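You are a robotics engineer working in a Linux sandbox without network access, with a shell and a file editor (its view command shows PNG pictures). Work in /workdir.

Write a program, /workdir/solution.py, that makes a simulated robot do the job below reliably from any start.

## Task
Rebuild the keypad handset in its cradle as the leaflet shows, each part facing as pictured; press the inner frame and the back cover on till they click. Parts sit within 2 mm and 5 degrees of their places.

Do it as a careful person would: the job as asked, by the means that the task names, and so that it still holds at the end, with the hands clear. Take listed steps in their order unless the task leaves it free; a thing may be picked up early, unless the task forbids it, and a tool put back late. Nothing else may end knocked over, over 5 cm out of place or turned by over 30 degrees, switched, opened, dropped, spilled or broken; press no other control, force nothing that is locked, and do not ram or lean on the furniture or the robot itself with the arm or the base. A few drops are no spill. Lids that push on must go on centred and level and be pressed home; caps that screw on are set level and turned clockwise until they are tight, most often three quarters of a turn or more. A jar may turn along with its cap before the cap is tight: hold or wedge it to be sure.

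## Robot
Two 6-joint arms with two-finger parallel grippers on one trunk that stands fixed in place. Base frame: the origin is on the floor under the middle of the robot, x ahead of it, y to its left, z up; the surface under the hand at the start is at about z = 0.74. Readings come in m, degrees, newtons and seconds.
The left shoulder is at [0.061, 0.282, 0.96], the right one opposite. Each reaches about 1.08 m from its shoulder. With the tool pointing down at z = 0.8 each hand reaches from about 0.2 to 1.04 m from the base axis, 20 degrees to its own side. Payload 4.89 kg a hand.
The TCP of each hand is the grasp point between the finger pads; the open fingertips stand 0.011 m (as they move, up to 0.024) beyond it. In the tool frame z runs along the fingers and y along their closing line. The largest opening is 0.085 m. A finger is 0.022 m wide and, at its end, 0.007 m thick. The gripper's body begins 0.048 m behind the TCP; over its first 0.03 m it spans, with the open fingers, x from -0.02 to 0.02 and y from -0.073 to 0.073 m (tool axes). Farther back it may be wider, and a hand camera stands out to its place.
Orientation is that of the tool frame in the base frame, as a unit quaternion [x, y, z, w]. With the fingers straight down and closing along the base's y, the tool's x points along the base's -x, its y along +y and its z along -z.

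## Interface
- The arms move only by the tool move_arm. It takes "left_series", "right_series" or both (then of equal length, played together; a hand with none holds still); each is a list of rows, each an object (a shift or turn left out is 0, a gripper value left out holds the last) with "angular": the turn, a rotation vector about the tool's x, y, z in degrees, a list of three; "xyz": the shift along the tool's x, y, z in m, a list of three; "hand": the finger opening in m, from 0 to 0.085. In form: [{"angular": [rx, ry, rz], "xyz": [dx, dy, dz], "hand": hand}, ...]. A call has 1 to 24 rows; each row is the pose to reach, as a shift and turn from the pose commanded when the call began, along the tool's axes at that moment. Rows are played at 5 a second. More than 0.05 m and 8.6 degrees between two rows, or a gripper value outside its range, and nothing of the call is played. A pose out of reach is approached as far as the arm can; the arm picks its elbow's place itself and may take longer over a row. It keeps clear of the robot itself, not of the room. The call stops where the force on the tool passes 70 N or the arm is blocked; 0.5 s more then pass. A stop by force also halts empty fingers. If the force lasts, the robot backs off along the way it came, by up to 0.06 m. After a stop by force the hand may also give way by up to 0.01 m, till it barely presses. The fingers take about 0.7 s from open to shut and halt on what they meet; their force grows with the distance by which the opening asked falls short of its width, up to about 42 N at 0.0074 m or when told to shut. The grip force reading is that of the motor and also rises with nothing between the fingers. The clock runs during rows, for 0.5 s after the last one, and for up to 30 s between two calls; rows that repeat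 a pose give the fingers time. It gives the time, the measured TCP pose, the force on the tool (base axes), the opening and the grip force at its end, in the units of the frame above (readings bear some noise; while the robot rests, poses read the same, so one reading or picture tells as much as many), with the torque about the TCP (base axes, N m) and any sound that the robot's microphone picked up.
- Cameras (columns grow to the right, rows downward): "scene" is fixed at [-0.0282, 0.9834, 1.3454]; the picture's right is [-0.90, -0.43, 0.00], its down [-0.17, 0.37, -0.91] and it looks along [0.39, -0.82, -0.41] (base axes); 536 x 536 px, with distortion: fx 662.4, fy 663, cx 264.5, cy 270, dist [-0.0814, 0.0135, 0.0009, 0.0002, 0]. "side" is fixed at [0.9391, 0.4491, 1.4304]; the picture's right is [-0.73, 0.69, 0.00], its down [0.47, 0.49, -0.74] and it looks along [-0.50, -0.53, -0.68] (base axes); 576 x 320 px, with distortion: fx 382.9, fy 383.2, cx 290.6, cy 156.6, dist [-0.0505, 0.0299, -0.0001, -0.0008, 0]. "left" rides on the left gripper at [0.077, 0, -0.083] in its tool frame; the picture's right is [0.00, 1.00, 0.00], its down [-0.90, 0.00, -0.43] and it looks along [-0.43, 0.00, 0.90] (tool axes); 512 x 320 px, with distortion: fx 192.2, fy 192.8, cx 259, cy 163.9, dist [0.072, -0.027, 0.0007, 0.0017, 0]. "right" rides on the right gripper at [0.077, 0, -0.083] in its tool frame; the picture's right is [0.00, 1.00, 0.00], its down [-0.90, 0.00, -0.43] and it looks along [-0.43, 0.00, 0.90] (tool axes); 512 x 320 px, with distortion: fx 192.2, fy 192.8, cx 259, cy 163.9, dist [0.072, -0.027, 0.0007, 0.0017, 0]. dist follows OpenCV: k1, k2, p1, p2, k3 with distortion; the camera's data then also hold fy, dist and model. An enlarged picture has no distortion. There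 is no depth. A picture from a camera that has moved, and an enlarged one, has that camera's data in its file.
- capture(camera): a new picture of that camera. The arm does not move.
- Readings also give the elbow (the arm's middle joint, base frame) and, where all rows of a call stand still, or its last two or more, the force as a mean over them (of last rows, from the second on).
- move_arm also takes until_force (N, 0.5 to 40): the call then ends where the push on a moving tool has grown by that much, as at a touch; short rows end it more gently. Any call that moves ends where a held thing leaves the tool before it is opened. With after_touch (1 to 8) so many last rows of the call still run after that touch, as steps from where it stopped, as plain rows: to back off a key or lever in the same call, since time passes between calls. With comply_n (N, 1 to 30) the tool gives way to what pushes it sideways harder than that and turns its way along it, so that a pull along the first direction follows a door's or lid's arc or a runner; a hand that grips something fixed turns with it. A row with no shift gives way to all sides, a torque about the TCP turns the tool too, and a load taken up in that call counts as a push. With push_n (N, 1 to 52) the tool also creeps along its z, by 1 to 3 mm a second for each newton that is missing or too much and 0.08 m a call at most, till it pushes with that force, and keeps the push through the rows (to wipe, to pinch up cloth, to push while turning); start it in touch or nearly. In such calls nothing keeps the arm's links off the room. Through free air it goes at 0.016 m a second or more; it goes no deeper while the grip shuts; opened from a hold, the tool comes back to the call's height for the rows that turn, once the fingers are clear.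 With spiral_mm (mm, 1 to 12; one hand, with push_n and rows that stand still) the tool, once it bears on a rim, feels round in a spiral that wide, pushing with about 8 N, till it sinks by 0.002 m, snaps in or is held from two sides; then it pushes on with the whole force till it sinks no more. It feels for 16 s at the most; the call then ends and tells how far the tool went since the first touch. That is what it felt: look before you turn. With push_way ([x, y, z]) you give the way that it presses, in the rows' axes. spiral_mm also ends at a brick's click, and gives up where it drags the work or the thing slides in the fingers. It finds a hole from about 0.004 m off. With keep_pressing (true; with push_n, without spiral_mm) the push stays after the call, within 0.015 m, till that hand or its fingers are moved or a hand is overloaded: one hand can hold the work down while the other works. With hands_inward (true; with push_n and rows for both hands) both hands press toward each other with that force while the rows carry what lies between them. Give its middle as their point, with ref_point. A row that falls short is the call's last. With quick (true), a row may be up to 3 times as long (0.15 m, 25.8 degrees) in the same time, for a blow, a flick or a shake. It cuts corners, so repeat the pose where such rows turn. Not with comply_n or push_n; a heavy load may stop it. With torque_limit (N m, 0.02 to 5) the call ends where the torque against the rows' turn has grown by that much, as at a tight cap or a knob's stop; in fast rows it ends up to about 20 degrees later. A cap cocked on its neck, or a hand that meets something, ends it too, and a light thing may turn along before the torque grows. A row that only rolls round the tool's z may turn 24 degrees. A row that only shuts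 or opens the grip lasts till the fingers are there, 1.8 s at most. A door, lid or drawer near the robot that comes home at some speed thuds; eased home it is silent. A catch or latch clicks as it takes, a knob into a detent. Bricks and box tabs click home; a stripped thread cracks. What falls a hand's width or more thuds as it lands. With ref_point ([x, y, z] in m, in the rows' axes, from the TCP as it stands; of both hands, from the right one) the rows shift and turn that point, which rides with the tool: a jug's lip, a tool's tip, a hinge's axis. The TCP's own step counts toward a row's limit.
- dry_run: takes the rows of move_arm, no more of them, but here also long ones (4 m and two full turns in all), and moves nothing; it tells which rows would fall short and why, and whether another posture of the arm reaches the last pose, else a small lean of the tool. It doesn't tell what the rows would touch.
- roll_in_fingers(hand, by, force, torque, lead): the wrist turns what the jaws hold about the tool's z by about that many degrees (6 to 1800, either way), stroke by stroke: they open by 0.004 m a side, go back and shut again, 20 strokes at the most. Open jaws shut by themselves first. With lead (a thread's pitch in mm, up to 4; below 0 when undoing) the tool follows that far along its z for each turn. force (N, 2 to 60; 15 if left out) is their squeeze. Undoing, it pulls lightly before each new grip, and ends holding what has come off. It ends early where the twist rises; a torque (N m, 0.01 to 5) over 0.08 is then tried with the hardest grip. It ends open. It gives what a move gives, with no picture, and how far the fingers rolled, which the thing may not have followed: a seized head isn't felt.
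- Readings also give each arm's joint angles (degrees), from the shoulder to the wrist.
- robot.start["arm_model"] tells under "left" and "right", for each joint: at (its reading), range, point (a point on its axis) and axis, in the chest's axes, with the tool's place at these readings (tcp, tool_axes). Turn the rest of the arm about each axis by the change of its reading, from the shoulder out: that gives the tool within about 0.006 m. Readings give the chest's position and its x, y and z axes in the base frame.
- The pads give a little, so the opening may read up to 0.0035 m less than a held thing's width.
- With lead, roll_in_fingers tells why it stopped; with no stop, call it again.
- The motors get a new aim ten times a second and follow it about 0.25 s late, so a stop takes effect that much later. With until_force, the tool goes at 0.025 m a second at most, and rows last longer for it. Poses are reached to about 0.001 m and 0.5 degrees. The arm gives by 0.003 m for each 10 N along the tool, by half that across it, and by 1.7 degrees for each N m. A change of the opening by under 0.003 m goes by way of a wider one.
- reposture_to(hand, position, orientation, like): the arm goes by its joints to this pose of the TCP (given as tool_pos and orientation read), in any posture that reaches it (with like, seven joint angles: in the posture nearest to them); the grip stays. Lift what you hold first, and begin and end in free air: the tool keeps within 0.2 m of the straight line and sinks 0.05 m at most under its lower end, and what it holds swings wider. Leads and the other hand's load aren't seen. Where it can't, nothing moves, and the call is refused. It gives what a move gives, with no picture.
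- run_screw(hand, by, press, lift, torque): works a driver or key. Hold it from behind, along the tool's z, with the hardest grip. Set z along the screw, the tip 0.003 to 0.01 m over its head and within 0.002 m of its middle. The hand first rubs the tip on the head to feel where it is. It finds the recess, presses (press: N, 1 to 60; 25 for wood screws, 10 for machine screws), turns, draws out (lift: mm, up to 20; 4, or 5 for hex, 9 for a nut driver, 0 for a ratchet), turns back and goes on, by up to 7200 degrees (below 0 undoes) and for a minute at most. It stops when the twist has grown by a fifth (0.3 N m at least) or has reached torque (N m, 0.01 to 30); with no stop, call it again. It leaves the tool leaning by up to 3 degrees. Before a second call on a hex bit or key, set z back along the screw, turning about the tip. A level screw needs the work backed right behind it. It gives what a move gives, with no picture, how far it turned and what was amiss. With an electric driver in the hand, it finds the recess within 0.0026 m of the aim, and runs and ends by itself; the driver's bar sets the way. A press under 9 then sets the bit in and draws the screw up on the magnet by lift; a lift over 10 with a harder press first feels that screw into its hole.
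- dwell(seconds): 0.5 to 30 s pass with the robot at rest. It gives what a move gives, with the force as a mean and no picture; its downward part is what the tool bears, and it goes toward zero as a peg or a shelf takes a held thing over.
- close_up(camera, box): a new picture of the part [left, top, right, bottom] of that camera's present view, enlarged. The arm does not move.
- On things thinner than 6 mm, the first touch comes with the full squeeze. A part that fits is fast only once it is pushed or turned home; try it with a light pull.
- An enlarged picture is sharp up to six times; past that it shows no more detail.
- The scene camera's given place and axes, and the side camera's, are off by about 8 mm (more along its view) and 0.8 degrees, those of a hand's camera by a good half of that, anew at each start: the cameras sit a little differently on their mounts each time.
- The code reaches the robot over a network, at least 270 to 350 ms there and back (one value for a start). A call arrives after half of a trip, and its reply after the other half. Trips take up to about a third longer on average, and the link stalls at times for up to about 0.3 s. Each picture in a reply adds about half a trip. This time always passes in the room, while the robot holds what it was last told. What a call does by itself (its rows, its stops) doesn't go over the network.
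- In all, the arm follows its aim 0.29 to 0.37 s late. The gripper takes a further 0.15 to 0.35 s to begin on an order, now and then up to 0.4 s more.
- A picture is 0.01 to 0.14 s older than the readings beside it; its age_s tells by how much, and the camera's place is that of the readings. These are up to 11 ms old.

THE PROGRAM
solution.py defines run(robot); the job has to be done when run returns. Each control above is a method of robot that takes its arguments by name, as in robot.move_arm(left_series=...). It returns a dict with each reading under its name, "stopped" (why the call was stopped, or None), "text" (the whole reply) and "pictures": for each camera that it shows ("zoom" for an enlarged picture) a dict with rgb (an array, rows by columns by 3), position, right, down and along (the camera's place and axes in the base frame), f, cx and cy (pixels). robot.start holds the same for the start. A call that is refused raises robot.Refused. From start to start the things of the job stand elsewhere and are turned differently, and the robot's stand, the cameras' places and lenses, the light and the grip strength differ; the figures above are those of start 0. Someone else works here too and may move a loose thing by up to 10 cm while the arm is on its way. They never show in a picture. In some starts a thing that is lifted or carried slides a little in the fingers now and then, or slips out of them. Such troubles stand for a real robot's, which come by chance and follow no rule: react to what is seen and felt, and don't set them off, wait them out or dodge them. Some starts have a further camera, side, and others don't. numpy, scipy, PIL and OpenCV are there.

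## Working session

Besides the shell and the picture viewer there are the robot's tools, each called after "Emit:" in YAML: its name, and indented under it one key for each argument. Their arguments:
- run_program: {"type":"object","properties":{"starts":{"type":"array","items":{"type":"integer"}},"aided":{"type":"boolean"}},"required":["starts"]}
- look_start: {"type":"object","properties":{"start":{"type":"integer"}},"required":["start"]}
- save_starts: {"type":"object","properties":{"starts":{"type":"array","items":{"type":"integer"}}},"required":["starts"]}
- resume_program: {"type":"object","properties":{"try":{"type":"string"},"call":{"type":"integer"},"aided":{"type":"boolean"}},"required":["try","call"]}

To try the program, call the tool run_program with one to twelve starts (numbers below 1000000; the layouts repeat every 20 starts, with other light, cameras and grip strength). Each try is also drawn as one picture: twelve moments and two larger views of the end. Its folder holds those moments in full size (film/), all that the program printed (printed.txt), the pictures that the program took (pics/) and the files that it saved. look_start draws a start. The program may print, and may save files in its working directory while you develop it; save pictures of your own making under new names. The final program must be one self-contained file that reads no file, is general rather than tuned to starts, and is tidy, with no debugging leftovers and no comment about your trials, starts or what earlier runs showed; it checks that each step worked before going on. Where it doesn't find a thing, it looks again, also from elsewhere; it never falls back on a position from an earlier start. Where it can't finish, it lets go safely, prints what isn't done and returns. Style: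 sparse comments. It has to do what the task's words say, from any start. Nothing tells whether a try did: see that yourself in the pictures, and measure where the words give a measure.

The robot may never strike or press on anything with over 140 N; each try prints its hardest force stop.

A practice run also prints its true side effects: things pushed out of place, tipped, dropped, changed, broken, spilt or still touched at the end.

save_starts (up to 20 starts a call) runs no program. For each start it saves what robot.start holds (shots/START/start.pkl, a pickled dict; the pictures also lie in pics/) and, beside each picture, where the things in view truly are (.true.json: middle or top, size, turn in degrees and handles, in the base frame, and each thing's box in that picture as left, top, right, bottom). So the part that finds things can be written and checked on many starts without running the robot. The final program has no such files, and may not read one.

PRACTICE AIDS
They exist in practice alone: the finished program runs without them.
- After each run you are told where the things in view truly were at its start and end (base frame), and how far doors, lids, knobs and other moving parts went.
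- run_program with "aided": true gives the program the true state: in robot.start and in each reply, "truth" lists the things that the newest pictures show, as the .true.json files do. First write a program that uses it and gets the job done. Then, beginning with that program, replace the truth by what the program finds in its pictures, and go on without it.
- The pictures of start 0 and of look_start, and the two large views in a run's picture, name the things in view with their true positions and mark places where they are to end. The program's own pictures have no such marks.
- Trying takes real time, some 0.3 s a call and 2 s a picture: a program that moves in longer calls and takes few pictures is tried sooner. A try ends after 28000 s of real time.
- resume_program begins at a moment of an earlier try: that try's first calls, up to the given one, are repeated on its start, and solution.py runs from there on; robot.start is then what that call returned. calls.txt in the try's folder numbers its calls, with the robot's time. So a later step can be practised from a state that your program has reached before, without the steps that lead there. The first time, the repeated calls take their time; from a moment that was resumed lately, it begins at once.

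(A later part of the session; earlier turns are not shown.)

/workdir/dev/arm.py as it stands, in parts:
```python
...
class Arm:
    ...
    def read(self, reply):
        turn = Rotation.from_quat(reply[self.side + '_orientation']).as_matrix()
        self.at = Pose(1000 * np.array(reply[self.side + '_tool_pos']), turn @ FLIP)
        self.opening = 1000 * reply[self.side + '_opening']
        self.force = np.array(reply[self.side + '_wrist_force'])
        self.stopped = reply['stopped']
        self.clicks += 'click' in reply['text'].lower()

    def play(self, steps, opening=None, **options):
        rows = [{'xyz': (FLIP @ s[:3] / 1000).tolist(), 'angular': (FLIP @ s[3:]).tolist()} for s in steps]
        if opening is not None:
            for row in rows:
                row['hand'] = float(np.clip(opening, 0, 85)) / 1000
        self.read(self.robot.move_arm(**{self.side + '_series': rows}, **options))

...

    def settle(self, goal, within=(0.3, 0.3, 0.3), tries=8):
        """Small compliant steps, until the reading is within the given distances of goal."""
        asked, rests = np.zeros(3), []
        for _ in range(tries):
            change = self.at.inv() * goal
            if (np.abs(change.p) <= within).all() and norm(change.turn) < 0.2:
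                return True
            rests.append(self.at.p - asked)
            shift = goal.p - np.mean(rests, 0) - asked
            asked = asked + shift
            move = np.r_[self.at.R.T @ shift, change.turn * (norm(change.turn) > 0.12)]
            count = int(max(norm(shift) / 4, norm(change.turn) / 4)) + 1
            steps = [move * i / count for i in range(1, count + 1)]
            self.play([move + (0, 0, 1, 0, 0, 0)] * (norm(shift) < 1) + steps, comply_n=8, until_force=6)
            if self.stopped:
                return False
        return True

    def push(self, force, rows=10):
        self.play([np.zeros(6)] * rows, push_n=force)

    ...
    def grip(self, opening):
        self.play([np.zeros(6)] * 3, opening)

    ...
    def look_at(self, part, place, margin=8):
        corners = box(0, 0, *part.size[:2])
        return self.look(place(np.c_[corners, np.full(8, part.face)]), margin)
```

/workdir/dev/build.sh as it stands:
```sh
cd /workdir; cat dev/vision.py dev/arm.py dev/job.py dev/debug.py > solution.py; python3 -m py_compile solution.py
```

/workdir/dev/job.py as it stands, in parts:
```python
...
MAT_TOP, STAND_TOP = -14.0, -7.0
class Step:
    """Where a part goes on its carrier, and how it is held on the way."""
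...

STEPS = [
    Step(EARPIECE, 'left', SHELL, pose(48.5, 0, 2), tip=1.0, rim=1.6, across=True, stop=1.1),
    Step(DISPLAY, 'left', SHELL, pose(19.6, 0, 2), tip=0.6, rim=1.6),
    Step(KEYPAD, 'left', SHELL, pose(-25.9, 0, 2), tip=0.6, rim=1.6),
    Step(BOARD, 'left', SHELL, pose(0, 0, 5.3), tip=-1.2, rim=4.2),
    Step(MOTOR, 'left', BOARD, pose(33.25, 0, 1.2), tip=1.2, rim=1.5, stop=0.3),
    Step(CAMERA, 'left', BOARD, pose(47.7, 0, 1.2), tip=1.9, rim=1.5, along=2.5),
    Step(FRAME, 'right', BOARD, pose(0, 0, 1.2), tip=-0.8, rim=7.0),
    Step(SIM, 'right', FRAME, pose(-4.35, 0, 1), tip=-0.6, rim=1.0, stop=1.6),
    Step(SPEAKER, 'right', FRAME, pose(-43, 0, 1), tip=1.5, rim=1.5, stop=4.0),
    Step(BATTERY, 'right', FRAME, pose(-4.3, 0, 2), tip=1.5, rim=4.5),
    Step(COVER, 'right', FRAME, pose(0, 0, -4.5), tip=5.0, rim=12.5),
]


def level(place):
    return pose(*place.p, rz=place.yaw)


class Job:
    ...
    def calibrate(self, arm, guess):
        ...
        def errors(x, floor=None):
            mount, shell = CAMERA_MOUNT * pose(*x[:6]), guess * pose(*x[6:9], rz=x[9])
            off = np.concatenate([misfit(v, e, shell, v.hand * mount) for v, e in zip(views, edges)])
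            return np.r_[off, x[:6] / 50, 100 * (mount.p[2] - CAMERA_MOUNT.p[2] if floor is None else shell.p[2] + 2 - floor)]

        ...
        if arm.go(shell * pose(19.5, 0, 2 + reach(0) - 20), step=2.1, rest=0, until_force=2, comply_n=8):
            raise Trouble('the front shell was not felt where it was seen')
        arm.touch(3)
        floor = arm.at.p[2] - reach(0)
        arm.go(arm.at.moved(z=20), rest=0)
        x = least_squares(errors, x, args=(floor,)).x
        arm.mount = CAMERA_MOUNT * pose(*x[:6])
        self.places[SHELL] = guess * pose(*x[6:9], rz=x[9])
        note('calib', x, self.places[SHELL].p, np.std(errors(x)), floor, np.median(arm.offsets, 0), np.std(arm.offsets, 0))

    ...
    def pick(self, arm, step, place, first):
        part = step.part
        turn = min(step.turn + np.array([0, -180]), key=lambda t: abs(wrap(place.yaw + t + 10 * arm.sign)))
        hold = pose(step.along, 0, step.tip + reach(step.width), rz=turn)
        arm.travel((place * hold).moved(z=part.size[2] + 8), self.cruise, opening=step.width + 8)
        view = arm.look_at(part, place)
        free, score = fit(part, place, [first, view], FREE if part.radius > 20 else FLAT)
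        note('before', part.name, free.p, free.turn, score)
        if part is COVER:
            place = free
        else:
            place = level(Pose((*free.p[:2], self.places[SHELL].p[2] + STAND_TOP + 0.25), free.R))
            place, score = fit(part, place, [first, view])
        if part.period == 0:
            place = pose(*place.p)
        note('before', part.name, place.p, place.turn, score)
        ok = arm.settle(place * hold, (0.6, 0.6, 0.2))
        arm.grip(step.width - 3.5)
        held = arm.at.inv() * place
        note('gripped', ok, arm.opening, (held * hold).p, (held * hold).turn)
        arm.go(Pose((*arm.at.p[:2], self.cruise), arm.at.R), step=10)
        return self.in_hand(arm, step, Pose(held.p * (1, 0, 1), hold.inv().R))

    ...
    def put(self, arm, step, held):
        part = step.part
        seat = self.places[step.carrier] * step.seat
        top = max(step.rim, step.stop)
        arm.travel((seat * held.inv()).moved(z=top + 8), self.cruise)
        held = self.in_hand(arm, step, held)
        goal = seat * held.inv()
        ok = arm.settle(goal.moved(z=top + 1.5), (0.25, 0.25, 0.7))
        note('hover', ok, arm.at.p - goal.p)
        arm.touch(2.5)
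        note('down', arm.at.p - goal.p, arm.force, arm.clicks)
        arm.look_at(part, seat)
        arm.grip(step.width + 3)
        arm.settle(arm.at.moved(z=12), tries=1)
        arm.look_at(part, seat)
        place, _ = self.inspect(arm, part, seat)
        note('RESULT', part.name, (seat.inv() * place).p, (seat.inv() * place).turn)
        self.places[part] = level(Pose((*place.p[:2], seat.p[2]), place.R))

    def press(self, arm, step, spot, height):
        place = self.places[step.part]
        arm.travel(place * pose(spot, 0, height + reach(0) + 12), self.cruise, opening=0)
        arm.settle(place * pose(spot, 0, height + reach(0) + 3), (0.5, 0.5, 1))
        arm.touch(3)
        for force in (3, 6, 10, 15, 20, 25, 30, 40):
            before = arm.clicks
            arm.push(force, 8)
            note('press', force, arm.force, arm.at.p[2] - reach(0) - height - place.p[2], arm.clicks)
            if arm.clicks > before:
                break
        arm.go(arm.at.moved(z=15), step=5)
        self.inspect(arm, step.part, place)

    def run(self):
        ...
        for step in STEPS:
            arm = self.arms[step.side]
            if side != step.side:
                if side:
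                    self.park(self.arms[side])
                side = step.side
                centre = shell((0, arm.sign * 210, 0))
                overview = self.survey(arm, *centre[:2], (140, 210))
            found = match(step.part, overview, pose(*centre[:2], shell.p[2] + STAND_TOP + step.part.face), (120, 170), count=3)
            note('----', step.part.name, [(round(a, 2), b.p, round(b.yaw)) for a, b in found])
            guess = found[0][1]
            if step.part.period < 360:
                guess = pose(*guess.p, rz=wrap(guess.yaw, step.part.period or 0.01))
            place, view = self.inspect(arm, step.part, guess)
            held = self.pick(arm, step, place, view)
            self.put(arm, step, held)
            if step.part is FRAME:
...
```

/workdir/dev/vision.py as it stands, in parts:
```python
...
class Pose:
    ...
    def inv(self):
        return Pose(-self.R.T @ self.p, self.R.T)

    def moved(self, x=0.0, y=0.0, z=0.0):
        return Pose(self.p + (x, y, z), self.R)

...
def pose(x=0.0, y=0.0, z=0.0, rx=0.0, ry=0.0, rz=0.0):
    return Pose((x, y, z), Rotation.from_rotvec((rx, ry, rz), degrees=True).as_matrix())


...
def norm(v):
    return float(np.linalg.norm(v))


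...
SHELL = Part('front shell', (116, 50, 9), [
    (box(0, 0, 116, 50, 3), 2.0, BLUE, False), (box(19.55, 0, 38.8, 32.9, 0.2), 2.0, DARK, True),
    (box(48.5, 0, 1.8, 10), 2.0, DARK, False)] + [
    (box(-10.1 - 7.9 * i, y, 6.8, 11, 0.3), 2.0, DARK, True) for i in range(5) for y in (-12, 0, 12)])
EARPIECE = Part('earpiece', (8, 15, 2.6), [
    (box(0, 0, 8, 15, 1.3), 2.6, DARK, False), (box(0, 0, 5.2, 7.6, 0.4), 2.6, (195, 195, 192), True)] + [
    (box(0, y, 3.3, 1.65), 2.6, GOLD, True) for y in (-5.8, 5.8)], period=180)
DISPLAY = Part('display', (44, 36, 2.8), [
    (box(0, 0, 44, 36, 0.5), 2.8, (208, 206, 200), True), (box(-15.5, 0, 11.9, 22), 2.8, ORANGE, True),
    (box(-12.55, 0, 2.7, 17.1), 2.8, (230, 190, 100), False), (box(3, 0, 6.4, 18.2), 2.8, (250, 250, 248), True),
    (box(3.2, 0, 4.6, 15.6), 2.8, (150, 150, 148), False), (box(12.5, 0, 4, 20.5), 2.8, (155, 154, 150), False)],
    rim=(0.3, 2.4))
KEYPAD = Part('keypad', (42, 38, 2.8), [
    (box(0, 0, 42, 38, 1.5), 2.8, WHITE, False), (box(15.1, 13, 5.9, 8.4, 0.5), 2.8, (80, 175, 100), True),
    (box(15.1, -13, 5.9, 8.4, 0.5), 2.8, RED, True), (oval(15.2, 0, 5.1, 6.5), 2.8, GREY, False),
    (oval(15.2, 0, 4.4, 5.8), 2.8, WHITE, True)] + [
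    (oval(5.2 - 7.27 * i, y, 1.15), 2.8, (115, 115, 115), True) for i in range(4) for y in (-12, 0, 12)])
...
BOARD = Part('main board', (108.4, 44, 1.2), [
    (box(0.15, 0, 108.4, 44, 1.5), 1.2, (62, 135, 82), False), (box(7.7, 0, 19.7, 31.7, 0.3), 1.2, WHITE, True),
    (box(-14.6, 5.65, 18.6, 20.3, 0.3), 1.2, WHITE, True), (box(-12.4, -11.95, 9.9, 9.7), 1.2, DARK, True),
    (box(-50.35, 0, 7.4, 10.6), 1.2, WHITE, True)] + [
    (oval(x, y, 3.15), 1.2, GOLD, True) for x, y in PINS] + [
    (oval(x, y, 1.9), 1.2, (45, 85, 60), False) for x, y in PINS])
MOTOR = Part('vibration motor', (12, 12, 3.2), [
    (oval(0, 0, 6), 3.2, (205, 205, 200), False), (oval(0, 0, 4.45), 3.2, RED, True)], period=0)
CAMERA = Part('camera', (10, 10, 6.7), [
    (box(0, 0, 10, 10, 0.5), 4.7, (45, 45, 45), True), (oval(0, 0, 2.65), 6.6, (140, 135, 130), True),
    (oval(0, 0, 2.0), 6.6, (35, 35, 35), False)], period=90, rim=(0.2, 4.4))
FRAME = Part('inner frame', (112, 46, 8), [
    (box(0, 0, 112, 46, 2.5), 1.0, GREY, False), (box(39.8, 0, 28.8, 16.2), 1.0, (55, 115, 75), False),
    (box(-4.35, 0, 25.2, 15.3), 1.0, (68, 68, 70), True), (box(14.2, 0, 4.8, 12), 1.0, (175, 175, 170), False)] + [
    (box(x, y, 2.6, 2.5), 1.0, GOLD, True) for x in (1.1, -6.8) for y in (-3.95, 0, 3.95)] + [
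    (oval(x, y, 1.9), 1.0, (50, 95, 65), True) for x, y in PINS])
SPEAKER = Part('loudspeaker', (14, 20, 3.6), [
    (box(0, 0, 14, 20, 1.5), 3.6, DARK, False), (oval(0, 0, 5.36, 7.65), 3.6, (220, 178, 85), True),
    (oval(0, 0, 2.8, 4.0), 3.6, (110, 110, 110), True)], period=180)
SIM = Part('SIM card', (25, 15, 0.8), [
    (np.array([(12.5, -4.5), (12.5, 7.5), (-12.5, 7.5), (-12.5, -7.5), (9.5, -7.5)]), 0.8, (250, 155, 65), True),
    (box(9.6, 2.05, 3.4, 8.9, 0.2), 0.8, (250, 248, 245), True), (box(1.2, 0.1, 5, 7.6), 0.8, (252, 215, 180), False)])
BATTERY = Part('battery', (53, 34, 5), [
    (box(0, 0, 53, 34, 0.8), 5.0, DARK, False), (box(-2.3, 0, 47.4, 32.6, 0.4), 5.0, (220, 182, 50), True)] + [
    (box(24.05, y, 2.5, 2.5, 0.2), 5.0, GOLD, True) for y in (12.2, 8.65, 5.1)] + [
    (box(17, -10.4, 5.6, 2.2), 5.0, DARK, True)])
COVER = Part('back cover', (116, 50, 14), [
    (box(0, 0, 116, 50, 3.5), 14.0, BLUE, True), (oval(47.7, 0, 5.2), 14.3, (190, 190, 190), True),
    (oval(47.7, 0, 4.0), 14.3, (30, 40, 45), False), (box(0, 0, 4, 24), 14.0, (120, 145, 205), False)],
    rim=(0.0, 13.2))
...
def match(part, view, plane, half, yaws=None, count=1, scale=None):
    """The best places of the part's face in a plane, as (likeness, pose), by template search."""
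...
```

View /tmp/m.png

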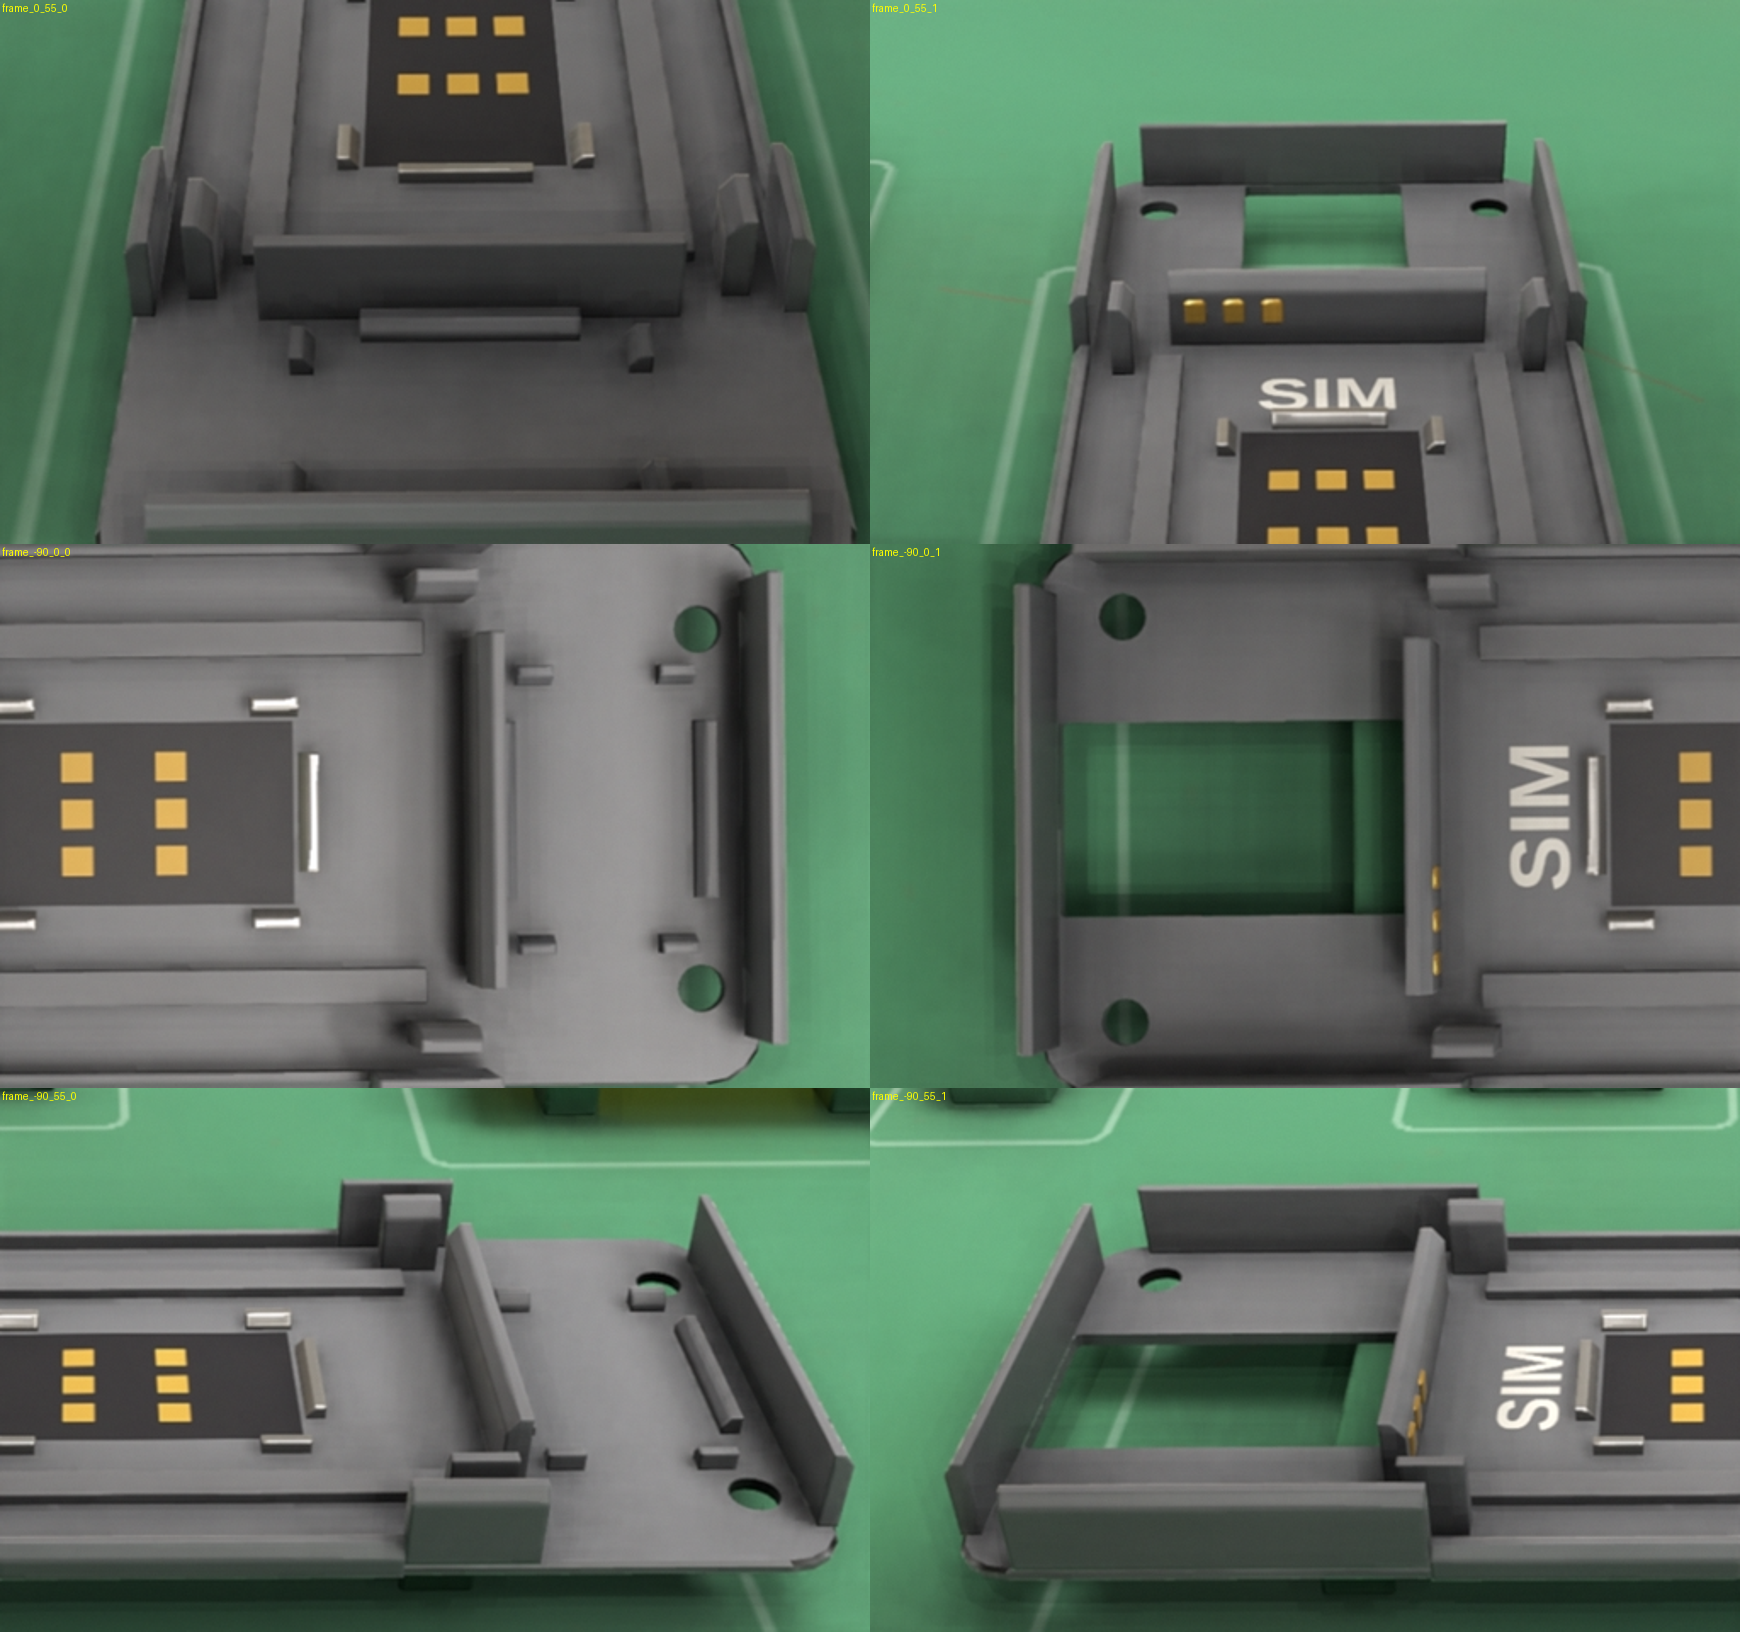

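```bash
cd /workdir; python3 - <<'EOF'
import re
s = open('dev/arm.py').read()
a = s.index('    def settle('); b = s.index('    def push(')
s = s[:a] + '''    def settle(self, goal, lateral=0.4, vertical=0.6, tries=5):
        """Small compliant steps, until the reading is that near goal. False if the hand met something."""
        asked, rests = np.zeros(3), []
        for _ in range(tries):
            change = self.at.inv() * goal
            askew = np.abs(change.turn).max() > 0.42
            if norm(change.p[:2]) <= lateral and abs(change.p[2]) <= vertical and not askew:
                break
            rests.append(self.at.p - asked)
            shift = goal.p - np.mean(rests[-3:], 0) - asked
            asked = asked + shift
            move = np.r_[self.at.R.T @ shift, change.turn * askew]
            count = int(max(norm(shift) / 4, norm(change.turn) / 4)) + 1
            steps = [move * i / count for i in range(1, count + 1)]
            # The arm moves in steps of about 1 mm, so a short move is made by way of a longer one.
            detour = [move + (0, 0, 2.5, 0, 0, 0)] * (norm(shift) < 1.5)
            self.play(detour + steps, comply_n=8, until_force=6)
            if self.stopped:
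                return False
        return True

''' + s[b:]
s = s.replace("self.play([np.zeros(6)] * 3, opening)", "self.play([np.zeros(6)] * 2, opening)")
open('dev/arm.py','w').write(s)

s = open('dev/job.py').read()
a = s.index('STEPS = ['); b = s.index('def level')
s = s[:a] + '''STEPS = [
    Step(EARPIECE, 'left', SHELL, pose(48.5, 0, 2), tip=-0.5, rim=1.6, across=True, stop=2.6),
    Step(DISPLAY, 'left', SHELL, pose(19.6, 0, 2), tip=-0.4, rim=1.6),
    Step(KEYPAD, 'left', SHELL, pose(-25.9, 0, 2), tip=-0.4, rim=1.6),
    Step(BOARD, 'left', SHELL, pose(0, 0, 5.3), tip=-2.2, rim=4.2),
    Step(MOTOR, 'left', BOARD, pose(33.25, 0, 1.2), tip=0.1, rim=1.5, stop=1.4),
    Step(CAMERA, 'left', BOARD, pose(47.7, 0, 1.2), tip=1.3, rim=1.5, along=2.8),
    Step(FRAME, 'right', BOARD, pose(0, 0, 1.2), tip=-1.0, rim=7.0),
    Step(SIM, 'right', FRAME, pose(-4.35, 0, 1), tip=-2.3, rim=1.0, stop=3.3),
    Step(SPEAKER, 'right', FRAME, pose(-43, 0, 1), tip=0.5, rim=1.5, stop=5.0),
    Step(BATTERY, 'right', FRAME, pose(-4.3, 0, 2), tip=1.5, rim=4.5),
    Step(COVER, 'right', FRAME, pose(0, 0, -4.5), tip=5.0, rim=12.5),
]


''' + s[b:]
s = s.replace("ok = arm.settle(place * hold, (0.6, 0.6, 0.2))", "ok = arm.settle(place * hold, 0.7, 0.45)")
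s = s.replace("arm.grip(step.width - 3.5)", "arm.grip(step.width - 3)")
s = s.replace("(0.25, 0.25, 0.7))", "0.4, 0.8)").replace("(0.5, 0.5, 1))", "0.7, 1)")
s = s.replace("        arm.settle(arm.at.moved(z=12), tries=1)\n        arm.look_at(part, seat)\n", "        arm.settle(arm.at.moved(z=12), tries=1)\n        arm.look_at(part, seat)\n")
s = s.replace("arm.grip(step.width + 3)", "arm.grip(step.width + 3)")
s = s.replace("""            found = match(step.part, overview, pose(*centre[:2], shell.p[2] + STAND_TOP + step.part.face), (120, 170), count=3)""",
"""            rest = MAT_TOP if step.part is COVER else STAND_TOP
            found = match(step.part, overview, pose(*centre[:2], shell.p[2] + rest + step.part.face), (120, 170), count=3)""")
s = s.replace("np.std(errors(x)), floor", "np.std(errors(x, floor)), floor")
s = s.replace("for force in (3, 6, 10, 15, 20, 25, 30, 40):", "for force in (6, 10, 15, 20, 25, 30, 40, 50):")
open('dev/job.py','w').write(s)
EOF
sh dev/build.sh
```

```text
(no output)
```

Emit:
run_program:
  starts: [1]
  aided: true

```text
start 1: the program ran to its end; ended at 590 s after 353 calls; force stops 0; side effects: none; picture: runs/015_start1/film.png
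truly, at the start (base frame, m): white keypad middle [0.363, 0.145, 0.756], turned -90.0 degrees; silver display middle [0.463, 0.145, 0.756], turned -90.0 degrees; small black earpiece middle [0.488, 0.215, 0.756], turned -90.0 degrees; green main board middle [0.413, 0.295, 0.756], turned -90.0 degrees; square phone camera middle [0.413, 0.215, 0.758], turned -90.0 degrees; round vibration motor middle [0.338, 0.215, 0.757], turned -90.0 degrees; gold loudspeaker middle [0.493, -0.12, 0.757], turned -90.0 degrees; orange sim card middle [0.428, -0.12, 0.755], turned -90.0 degrees; yellow battery middle [0.343, -0.12, 0.758], turned -90.0 degrees; grey inner frame middle [0.413, -0.045, 0.759], turned -90.0 degrees; blue back cover middle [0.399, -0.234, 0.755], turned 8.0 degrees; keypad phone leaflet middle [0.706, -0.022, 0.873], turned -103.0 degrees; blue front shell middle [0.413, 0.05, 0.767], turned -90.0 degrees; aluminium cradle middle [0.413, 0.05, 0.757], turned -90.0 degrees; green work board middle [0.413, 0.05, 0.747], turned -90.0 degrees
truly, at the end (base frame, m): white keypad middle [0.388, 0.051, 0.765], turned -90.0 degrees; silver display middle [0.433, 0.051, 0.765], turned -90.0 degrees; small black earpiece middle [0.462, 0.051, 0.765], turned -90.0 degrees; green main board middle [0.414, 0.051, 0.768], turned -90.0 degrees; square phone camera middle [0.413, 0.215, 0.758], turned -90.0 degrees; round vibration motor middle [0.448, 0.051, 0.77], turned -87.0 degrees; gold loudspeaker middle [0.371, 0.051, 0.772], turned -90.0 degrees; orange sim card middle [0.409, 0.051, 0.77], turned -91.0 degrees; yellow battery middle [0.409, 0.051, 0.774], turned -90.0 degrees; grey inner frame middle [0.414, 0.051, 0.772], turned -90.0 degrees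; blue back cover middle [0.414, 0.051, 0.771], turned -90.0 degrees; keypad phone leaflet middle [0.706, -0.022, 0.873], turned -103.0 degrees
```

```bash
cd /workdir; cat runs/015*/log.txt | sed 's/-0\.0/0.0/g' | grep -v -e before -e '----' | cut -c1-200
```

```text
[0 v-1 0s] middle [410.94  45.68 748.  ]
[3 v0 5s] shell 0.76 [414.27  49.02 762.  ] 0.00
[16 v6 29s] calib [-1.71 -1.84 -0.88  0.29  0.38  0.07 -2.86 -0.61  0.06  0.07] [412.69  49.8  749.99] 0.08 (760 760 760 760 760 760)
[20 v6 39s] calib [ -1.63   3.38 -11.85   0.29   0.34   0.09  -2.88  -0.64  12.2    0.04] [412.67  49.77 762.13] 0.07 764.13 [ 0.76 -1.09  0.56] [0.16 0.28 0.12]
[35 v12 68s] calib [ 5.4  -2.99 -1.43 -0.41  0.65  0.11 -2.08  7.08  0.16  0.2 ] [412.77  49.89 759.62] 0.12 (760 760 760 760 760 760)
[39 v12 80s] calib [ 5.41 -2.01 -3.52 -0.42  0.65  0.11 -2.08  7.09  2.47  0.2 ] [412.77  49.89 761.93] 0.12 763.93 [-0.68 0.05 0.01] [0.18 0.23 0.21]
[45 v14 92s] inspect earpiece 0.90 [488.11 214.91 754.93] [ 0.    0.   0.09] 1.00
[52 v15 104s] gripped True 8.00 [ 0.25 -0.73 0.06] [0.08 -0.24  0.15]
[54 v16 107s] in hand [0.04 0.01  0.  ] [-0.    0.    0.01] 1.00 free [-0.   -0.12 -0.15] [-0.45  0.06 0.01] 1.00 8.00
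[57 v17 111s] in hand [0.02 0.01 0.  ] [-0.    0.    0.03] 1.00 free [-0.   0.08 0.09] [-0.46  0.06 0.01] 1.00 8.00
[58 v17 113s] hover True [0.01 0.23 4.15]
[60 v17 117s] down [0.21 0.43 2.05] [-1.3  0.1  3.6] 0
[67 v20 126s] inspect earpiece 0.53 [461.45  50.19 763.93] [0.   0.   0.69] 1.00
[67 v20 126s] RESULT earpiece [ 0.19  0.28 -0.  ] [0.   0.   0.66]
[69 v21 130s] inspect display 0.94 [462.83 145.   755.21] [0.   0.   0.06] 1.00
[74 v22 138s] gripped True 36.10 [ 0.12  0.12 -0.16] [ 0.   0.  -0.3]
[76 v23 140s] in hand [ 0.17 0.03  0.  ] [ 0.   -0.   -0.16] 0.87 free [-0.22  0.    0.32] [0.11 0.14 0.04] 0.86 36.10
[79 v24 144s] in hand [0.03 -0.    0.  ] [0.   0.   0.02] 0.90 free [-0.24  0.01  0.35] [0.16 0.31 0.04] 0.88 36.10
[81 v24 147s] hover True [0.   0.16 3.35]
[84 v24 153s] down [0.4  0.06 0.35] [ 0.  -0.4  3.3] 0
[91 v27 162s] inspect display 0.84 [432.6   49.24 764.24] [0.   0.   0.28] 1.00
[91 v27 162s] RESULT display [ 0.24 -0.66  0.3 ] [0.   0.   0.25]
[93 v28 165s] inspect keypad 0.90 [363.18 144.92 754.72] [-0.  0.  0.] 1.00
[99 v29 175s] gripped True 38.20 [ 0.32 -0.1  -0.18] [ 0.    0.   -0.35]
[101 v30 177s] in hand [ 0.17 0.03  0.  ] [ 0.  -0.  -0.1] 1.00 free [0.08  0.    0.12] [ 0.16 0.03  0.05] 1.00 38.20
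[104 v31 181s] in hand [-0.  0.  0.] [ 0. -0. -0.] 1.00 free [0.08  0.    0.12] [ 0.16 0.03  0.05] 1.00 38.20
[106 v31 184s] hover True [ 0.02 0.01  3.45]
[108 v31 188s] down [ 0.02 0.01  0.25] [-0.7 -0.5  2.6] 0
[115 v34 196s] inspect keypad 0.75 [386.87  49.9  763.73] [-0.    0.    0.08] 1.00
[115 v34 196s] RESULT keypad [ 0.01  0.02 -0.2 ] [-0.    0.    0.05]
[117 v35 201s] inspect main board 0.85 [412.73 294.97 755.33] [ 0.   -0.    0.02] 0.99
[124 v36 212s] gripped True 43.90 [-0.14 0.08  0.23] [0.23 0.23 0.29]
[126 v37 215s] in hand [ 0.09 0.08  0.  ] [ 0.   -0.    0.09] 0.99 free [-0.13  0.01  0.24] [ 0.38 0.05  0.01] 1.00 43.90
[129 v38 219s] in hand [ 0.    0.01 -0.  ] [ 0.  0. -0.] 1.00 free [ 0. -0.  0.] [ 0.01  0.02 -0.  ] 1.00 43.90
[134 v38 227s] hover True [-0.13  0.31  5.49]
[137 v38 233s] down [ 0.17  0.41 0.01] [-0.8  0.1  3. ] 0
[144 v41 241s] inspect main board 0.76 [413.07  50.29 767.45] [ 0.   -0.    0.28] 0.99
[144 v41 241s] RESULT main board [0.31 0.4  0.22] [ 0.   -0.    0.25]
[146 v42 244s] inspect vibration motor 0.96 [337.98 214.95 754.93] [-0.  0. -0.] 1.00
[151 v43 253s] gripped True 12.00 [ 0.44 -0.28 0.02] [-0.46  0.11  0.11]
[153 v44 255s] in hand [ 0.07 0.03 -0.  ] [ 0.  0. -0.] 0.94 free [ 0.86  0.03 -1.25] [ 0.04 0.03 -0.  ] 0.96 12.00
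[156 v45 259s] in hand [ 0.    0.01 -0.  ] [-0.  0. -0.] 1.00 free [ 0.96  0.02 -1.38] [ 0.01 -0.2   0.  ] 1.00 12.00
[157 v45 262s] hover True [ 0.05 0.07  2.25]
[159 v45 266s] down [0.85 0.13 0.95] [-0.5 -0.2  2.3] 0
[166 v48 274s] inspect vibration motor 0.90 [446.44  49.69 768.43] [0.   0.   0.28] 1.00
[166 v48 274s] RESULT vibration motor [ 0.11 -0.77 -0.  ] [ 0.  0. -0.]
[168 v49 278s] inspect camera -0.51 [388.02 287.63 754.93] [-0.    0.    0.18] 0.15
[174 v50 288s] gripped True 7.20 [0.04  0.45  0.47] [ 0.23  0.23 -0.25]
[176 v51 290s] in hand [-0.65 -0.69  0.  ] [ 0.   -0.   -3.38] 0.17 free [-6.95 0.07 11.49] [-5.7  -1.14  0.15] 0.32 7.20
[179 v52 295s] in hand [ 0.22 -0.    0.  ] [-0.   -0.   0.03] 0.20 free [-9.11 0.09 15.25] [-4.95 -0.55  0.25] 0.40 7.20
[181 v52 298s] hover True [0.11 0.05 2.86]
[183 v52 302s] down [0.41 0.05 0.36] [-1.7 -0.1  2.5] 0
[190 v55 311s] inspect camera 0.21 [472.99  50.56 768.43] [-0.    0.   -3.53] 0.21
[190 v55 311s] RESULT camera [12.21 0.02  0.  ] [-0.   0.  -3.8]
[196 v57 324s] inspect inner frame 0.68 [412.96 -45.23 755.12] [-0.   -0.    0.04] 0.97
[201 v58 333s] gripped True 45.90 [ 0.4  -0.47  0.14] [ 0.23 -0.23 -0.31]
[203 v59 335s] in hand [0.07  0.03  0.  ] [ 0. -0.  0.] 0.76 free [ 0.39 0.03 -0.51] [ 0.31 -0.48 -0.1 ] 0.78 45.90
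[206 v60 339s] in hand [0.05 -0.    0.  ] [-0.   -0.    0.02] 0.86 free [-0.16  0.01  0.22] [0.01  0.13 0.01] 0.88 45.90
[207 v60 341s] hover True [-0.1  0.09  8.16]
[210 v60 347s] down [-0.2  0.09  0.76] [ 0.4 -0.9  2.3] 0
[217 v63 355s] inspect inner frame 0.31 [413.09  50.06 769.86] [-0.   -0.   -0.11] 0.95
[217 v63 355s] RESULT inner frame [ 0.02 -0.23  1.43] [-0.   -0.   -0.39]
[222 v63 364s]    >> (heard: snap)
[224 v63 369s] press 6 [-1.5 -1.2  5.4] 0.00 0
[225 v63 372s] press 10 [-1.8 -2.5 10. ] -0.10 0
[226 v63 374s] press 15 [-2.2 -2.5 14.7] 0.10 0
[227 v63 377s] press 20 [-4.  -3.4 19.4] 0.00 0
[228 v63 380s] press 25 [-2.6 -3.4 26.3] -0.10 0
[229 v63 382s] press 30 [-3.3 -4.3 30.2] -0.20 0
[230 v63 385s] press 40 [-6.1 -6.9 38.6] -0.60 0
[231 v63 387s] press 50 [-7.4 -7.9 48.5] -0.70 0
[235 v64 392s] inspect inner frame 0.28 [430.26  50.4  765.62] [-0.    0.   -2.21] 0.13
[237 v65 397s] inspect SIM card 0.84 [ 428.29 -119.97  754.93] [ 0.   -0.   0.03] 1.00
[242 v66 405s] gripped True 15.00 [-0.23 -0.2   0.17] [-0.    0.23  0.08]
[244 v67 407s] in hand [0.45 0.07 0.  ] [-0.  -0.  -0.8] 0.52 free [ 1.29 0.06 -1.9 ] [-1.43 -2.9  -0.26] 0.60 15.00
[247 v68 412s] in hand [0.06  0.01  0.  ] [ 0.   -0.    0.47] 0.70 free [-1.12 0.02  1.34] [-0.16 -0.13  0.26] 0.77 15.00
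[248 v68 414s] hover True [0.07  0.02  4.65]
[251 v68 420s] down [-0.17 -0.18  3.65] [ 0.1 -0.4  3.3] 0
[258 v71 428s] inspect SIM card 0.77 [409.34  50.75 769.43] [ 0.   -0.   -0.98] 1.00
[258 v71 428s] RESULT SIM card [0.6  0.68 0.  ] [ 0.   -0.   -0.87]
[260 v72 432s] inspect loudspeaker 0.93 [ 493.44 -120.01  754.93] [-0.   -0.    0.06] 1.00
[265 v73 440s] gripped True 20.30 [-0.46  0.03  0.25] [-0.   -0.   -0.22]
[267 v74 442s] in hand [ 0.55  0.06 -0.  ] [-0.    0.   -0.14] 1.00 free [0.07 0.01  0.08] [-0.32  0.19 -0.48] 1.00 20.30
[270 v75 447s] in hand [ 0.03 0.02  0.  ] [-0.  0. -0.] 1.00 free [0.05 0.02  0.05] [-0.38  0.09 -0.55] 1.00 20.30
[271 v75 449s] hover True [ 0.23 -0.21  6.85]
[272 v75 451s] down [ 0.43 -0.21  6.75] [0.7 0.1 3.5] 0
[279 v78 460s] inspect loudspeaker 0.78 [371.28  50.88 769.43] [-0. -0.  0.] 1.00
[279 v78 460s] RESULT loudspeaker [1.19 0.74 0.  ] [-0.   -0.    0.11]
[281 v79 463s] inspect battery 0.89 [ 343.34 -119.93  754.9 ] [-0.    0.   0.05] 1.00
[286 v80 471s] gripped True 34.20 [ 0.43  0.02 -0.36] [ 0.   -0.11 -0.62]
[288 v81 474s] in hand [ 0.22  0.04 -0.  ] [-0.    0.   -0.35] 0.98 free [0.02 0.01  0.06] [-0.21  0.19 0.03] 0.98 34.20
[291 v82 478s] in hand [ 0.01  0.01 -0.  ] [-0.  0. -0.] 1.00 free [0.05 0.01  0.09] [-0.14  0.21 0.02] 1.00 34.20
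[296 v82 486s] hover True [-0.29  0.08  6.15]
[299 v82 492s] down [0.21 0.58 0.55] [ 0.3 -0.2  3.2] 0
[306 v85 499s] inspect battery 0.83 [409.1   50.28 771.06] [-0.    0.    0.01] 1.00
[306 v85 499s] RESULT battery [0.31 0.21 0.62] [-0.    0.    0.12]
[308 v86 504s] inspect back cover 0.56 [ 399.99 -233.11  745.05] [ 0.    0.   97.56] 0.67
[313 v87 515s] gripped True 50.00 [ 0.1  0.04  0.02] [0.03 0.43 0.18]
[315 v88 517s] in hand [ 0.47 0.09  0.  ] [-0.    0.    0.13] 0.57 free [ 0.02 -0.    0.33] [-0.54 -0.3   0.07] 0.64 50.00
[318 v89 523s] in hand [ 0.03  0.09 -0.  ] [-0.    0.    0.11] 0.64 free [ 0.05 0.07 -0.14] [-0.34 0.03 0.03] 0.68 50.00
[323 v89 531s] hover True [ 0.65  0.17 13.99]
[328 v89 541s] down [0.85 0.47 0.39] [0.1 0.4 2.7] 0
[330 v90 543s]    >> (heard: snap)
[335 v92 549s] inspect back cover 0.47 [413.39  50.3  763.42] [-0.    0.   0.04] 0.62
[335 v92 549s] RESULT back cover [ 0.3   0.24 -0.52] [-0.    0.    0.07]
[340 v92 560s] press 6 [ 0.2 -0.2  6.9] -0.10 0
[341 v92 563s] press 10 [ 0.4 -0.4  9.8] -0.20 0
[342 v92 565s] press 15 [-1.3 -1.6 13.6] -0.50 0
[343 v92 568s] press 20 [-7.8 -6.3 38.2] -0.60 0
[344 v92 571s] press 25 [-0.5 -1.3 23.7] -0.40 0
[345 v92 573s] press 30 [-2.4 -2.5 30.1] -0.50 0
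[346 v92 576s] press 40 [-4.8 -5.6 39.5] -0.60 0
[347 v92 578s] press 50 [-5.  -7.1 49.7] -0.90 0
[351 v93 584s] inspect back cover 0.46 [413.95  51.05 763.35] [-0.    0.   0.08] 0.64
```

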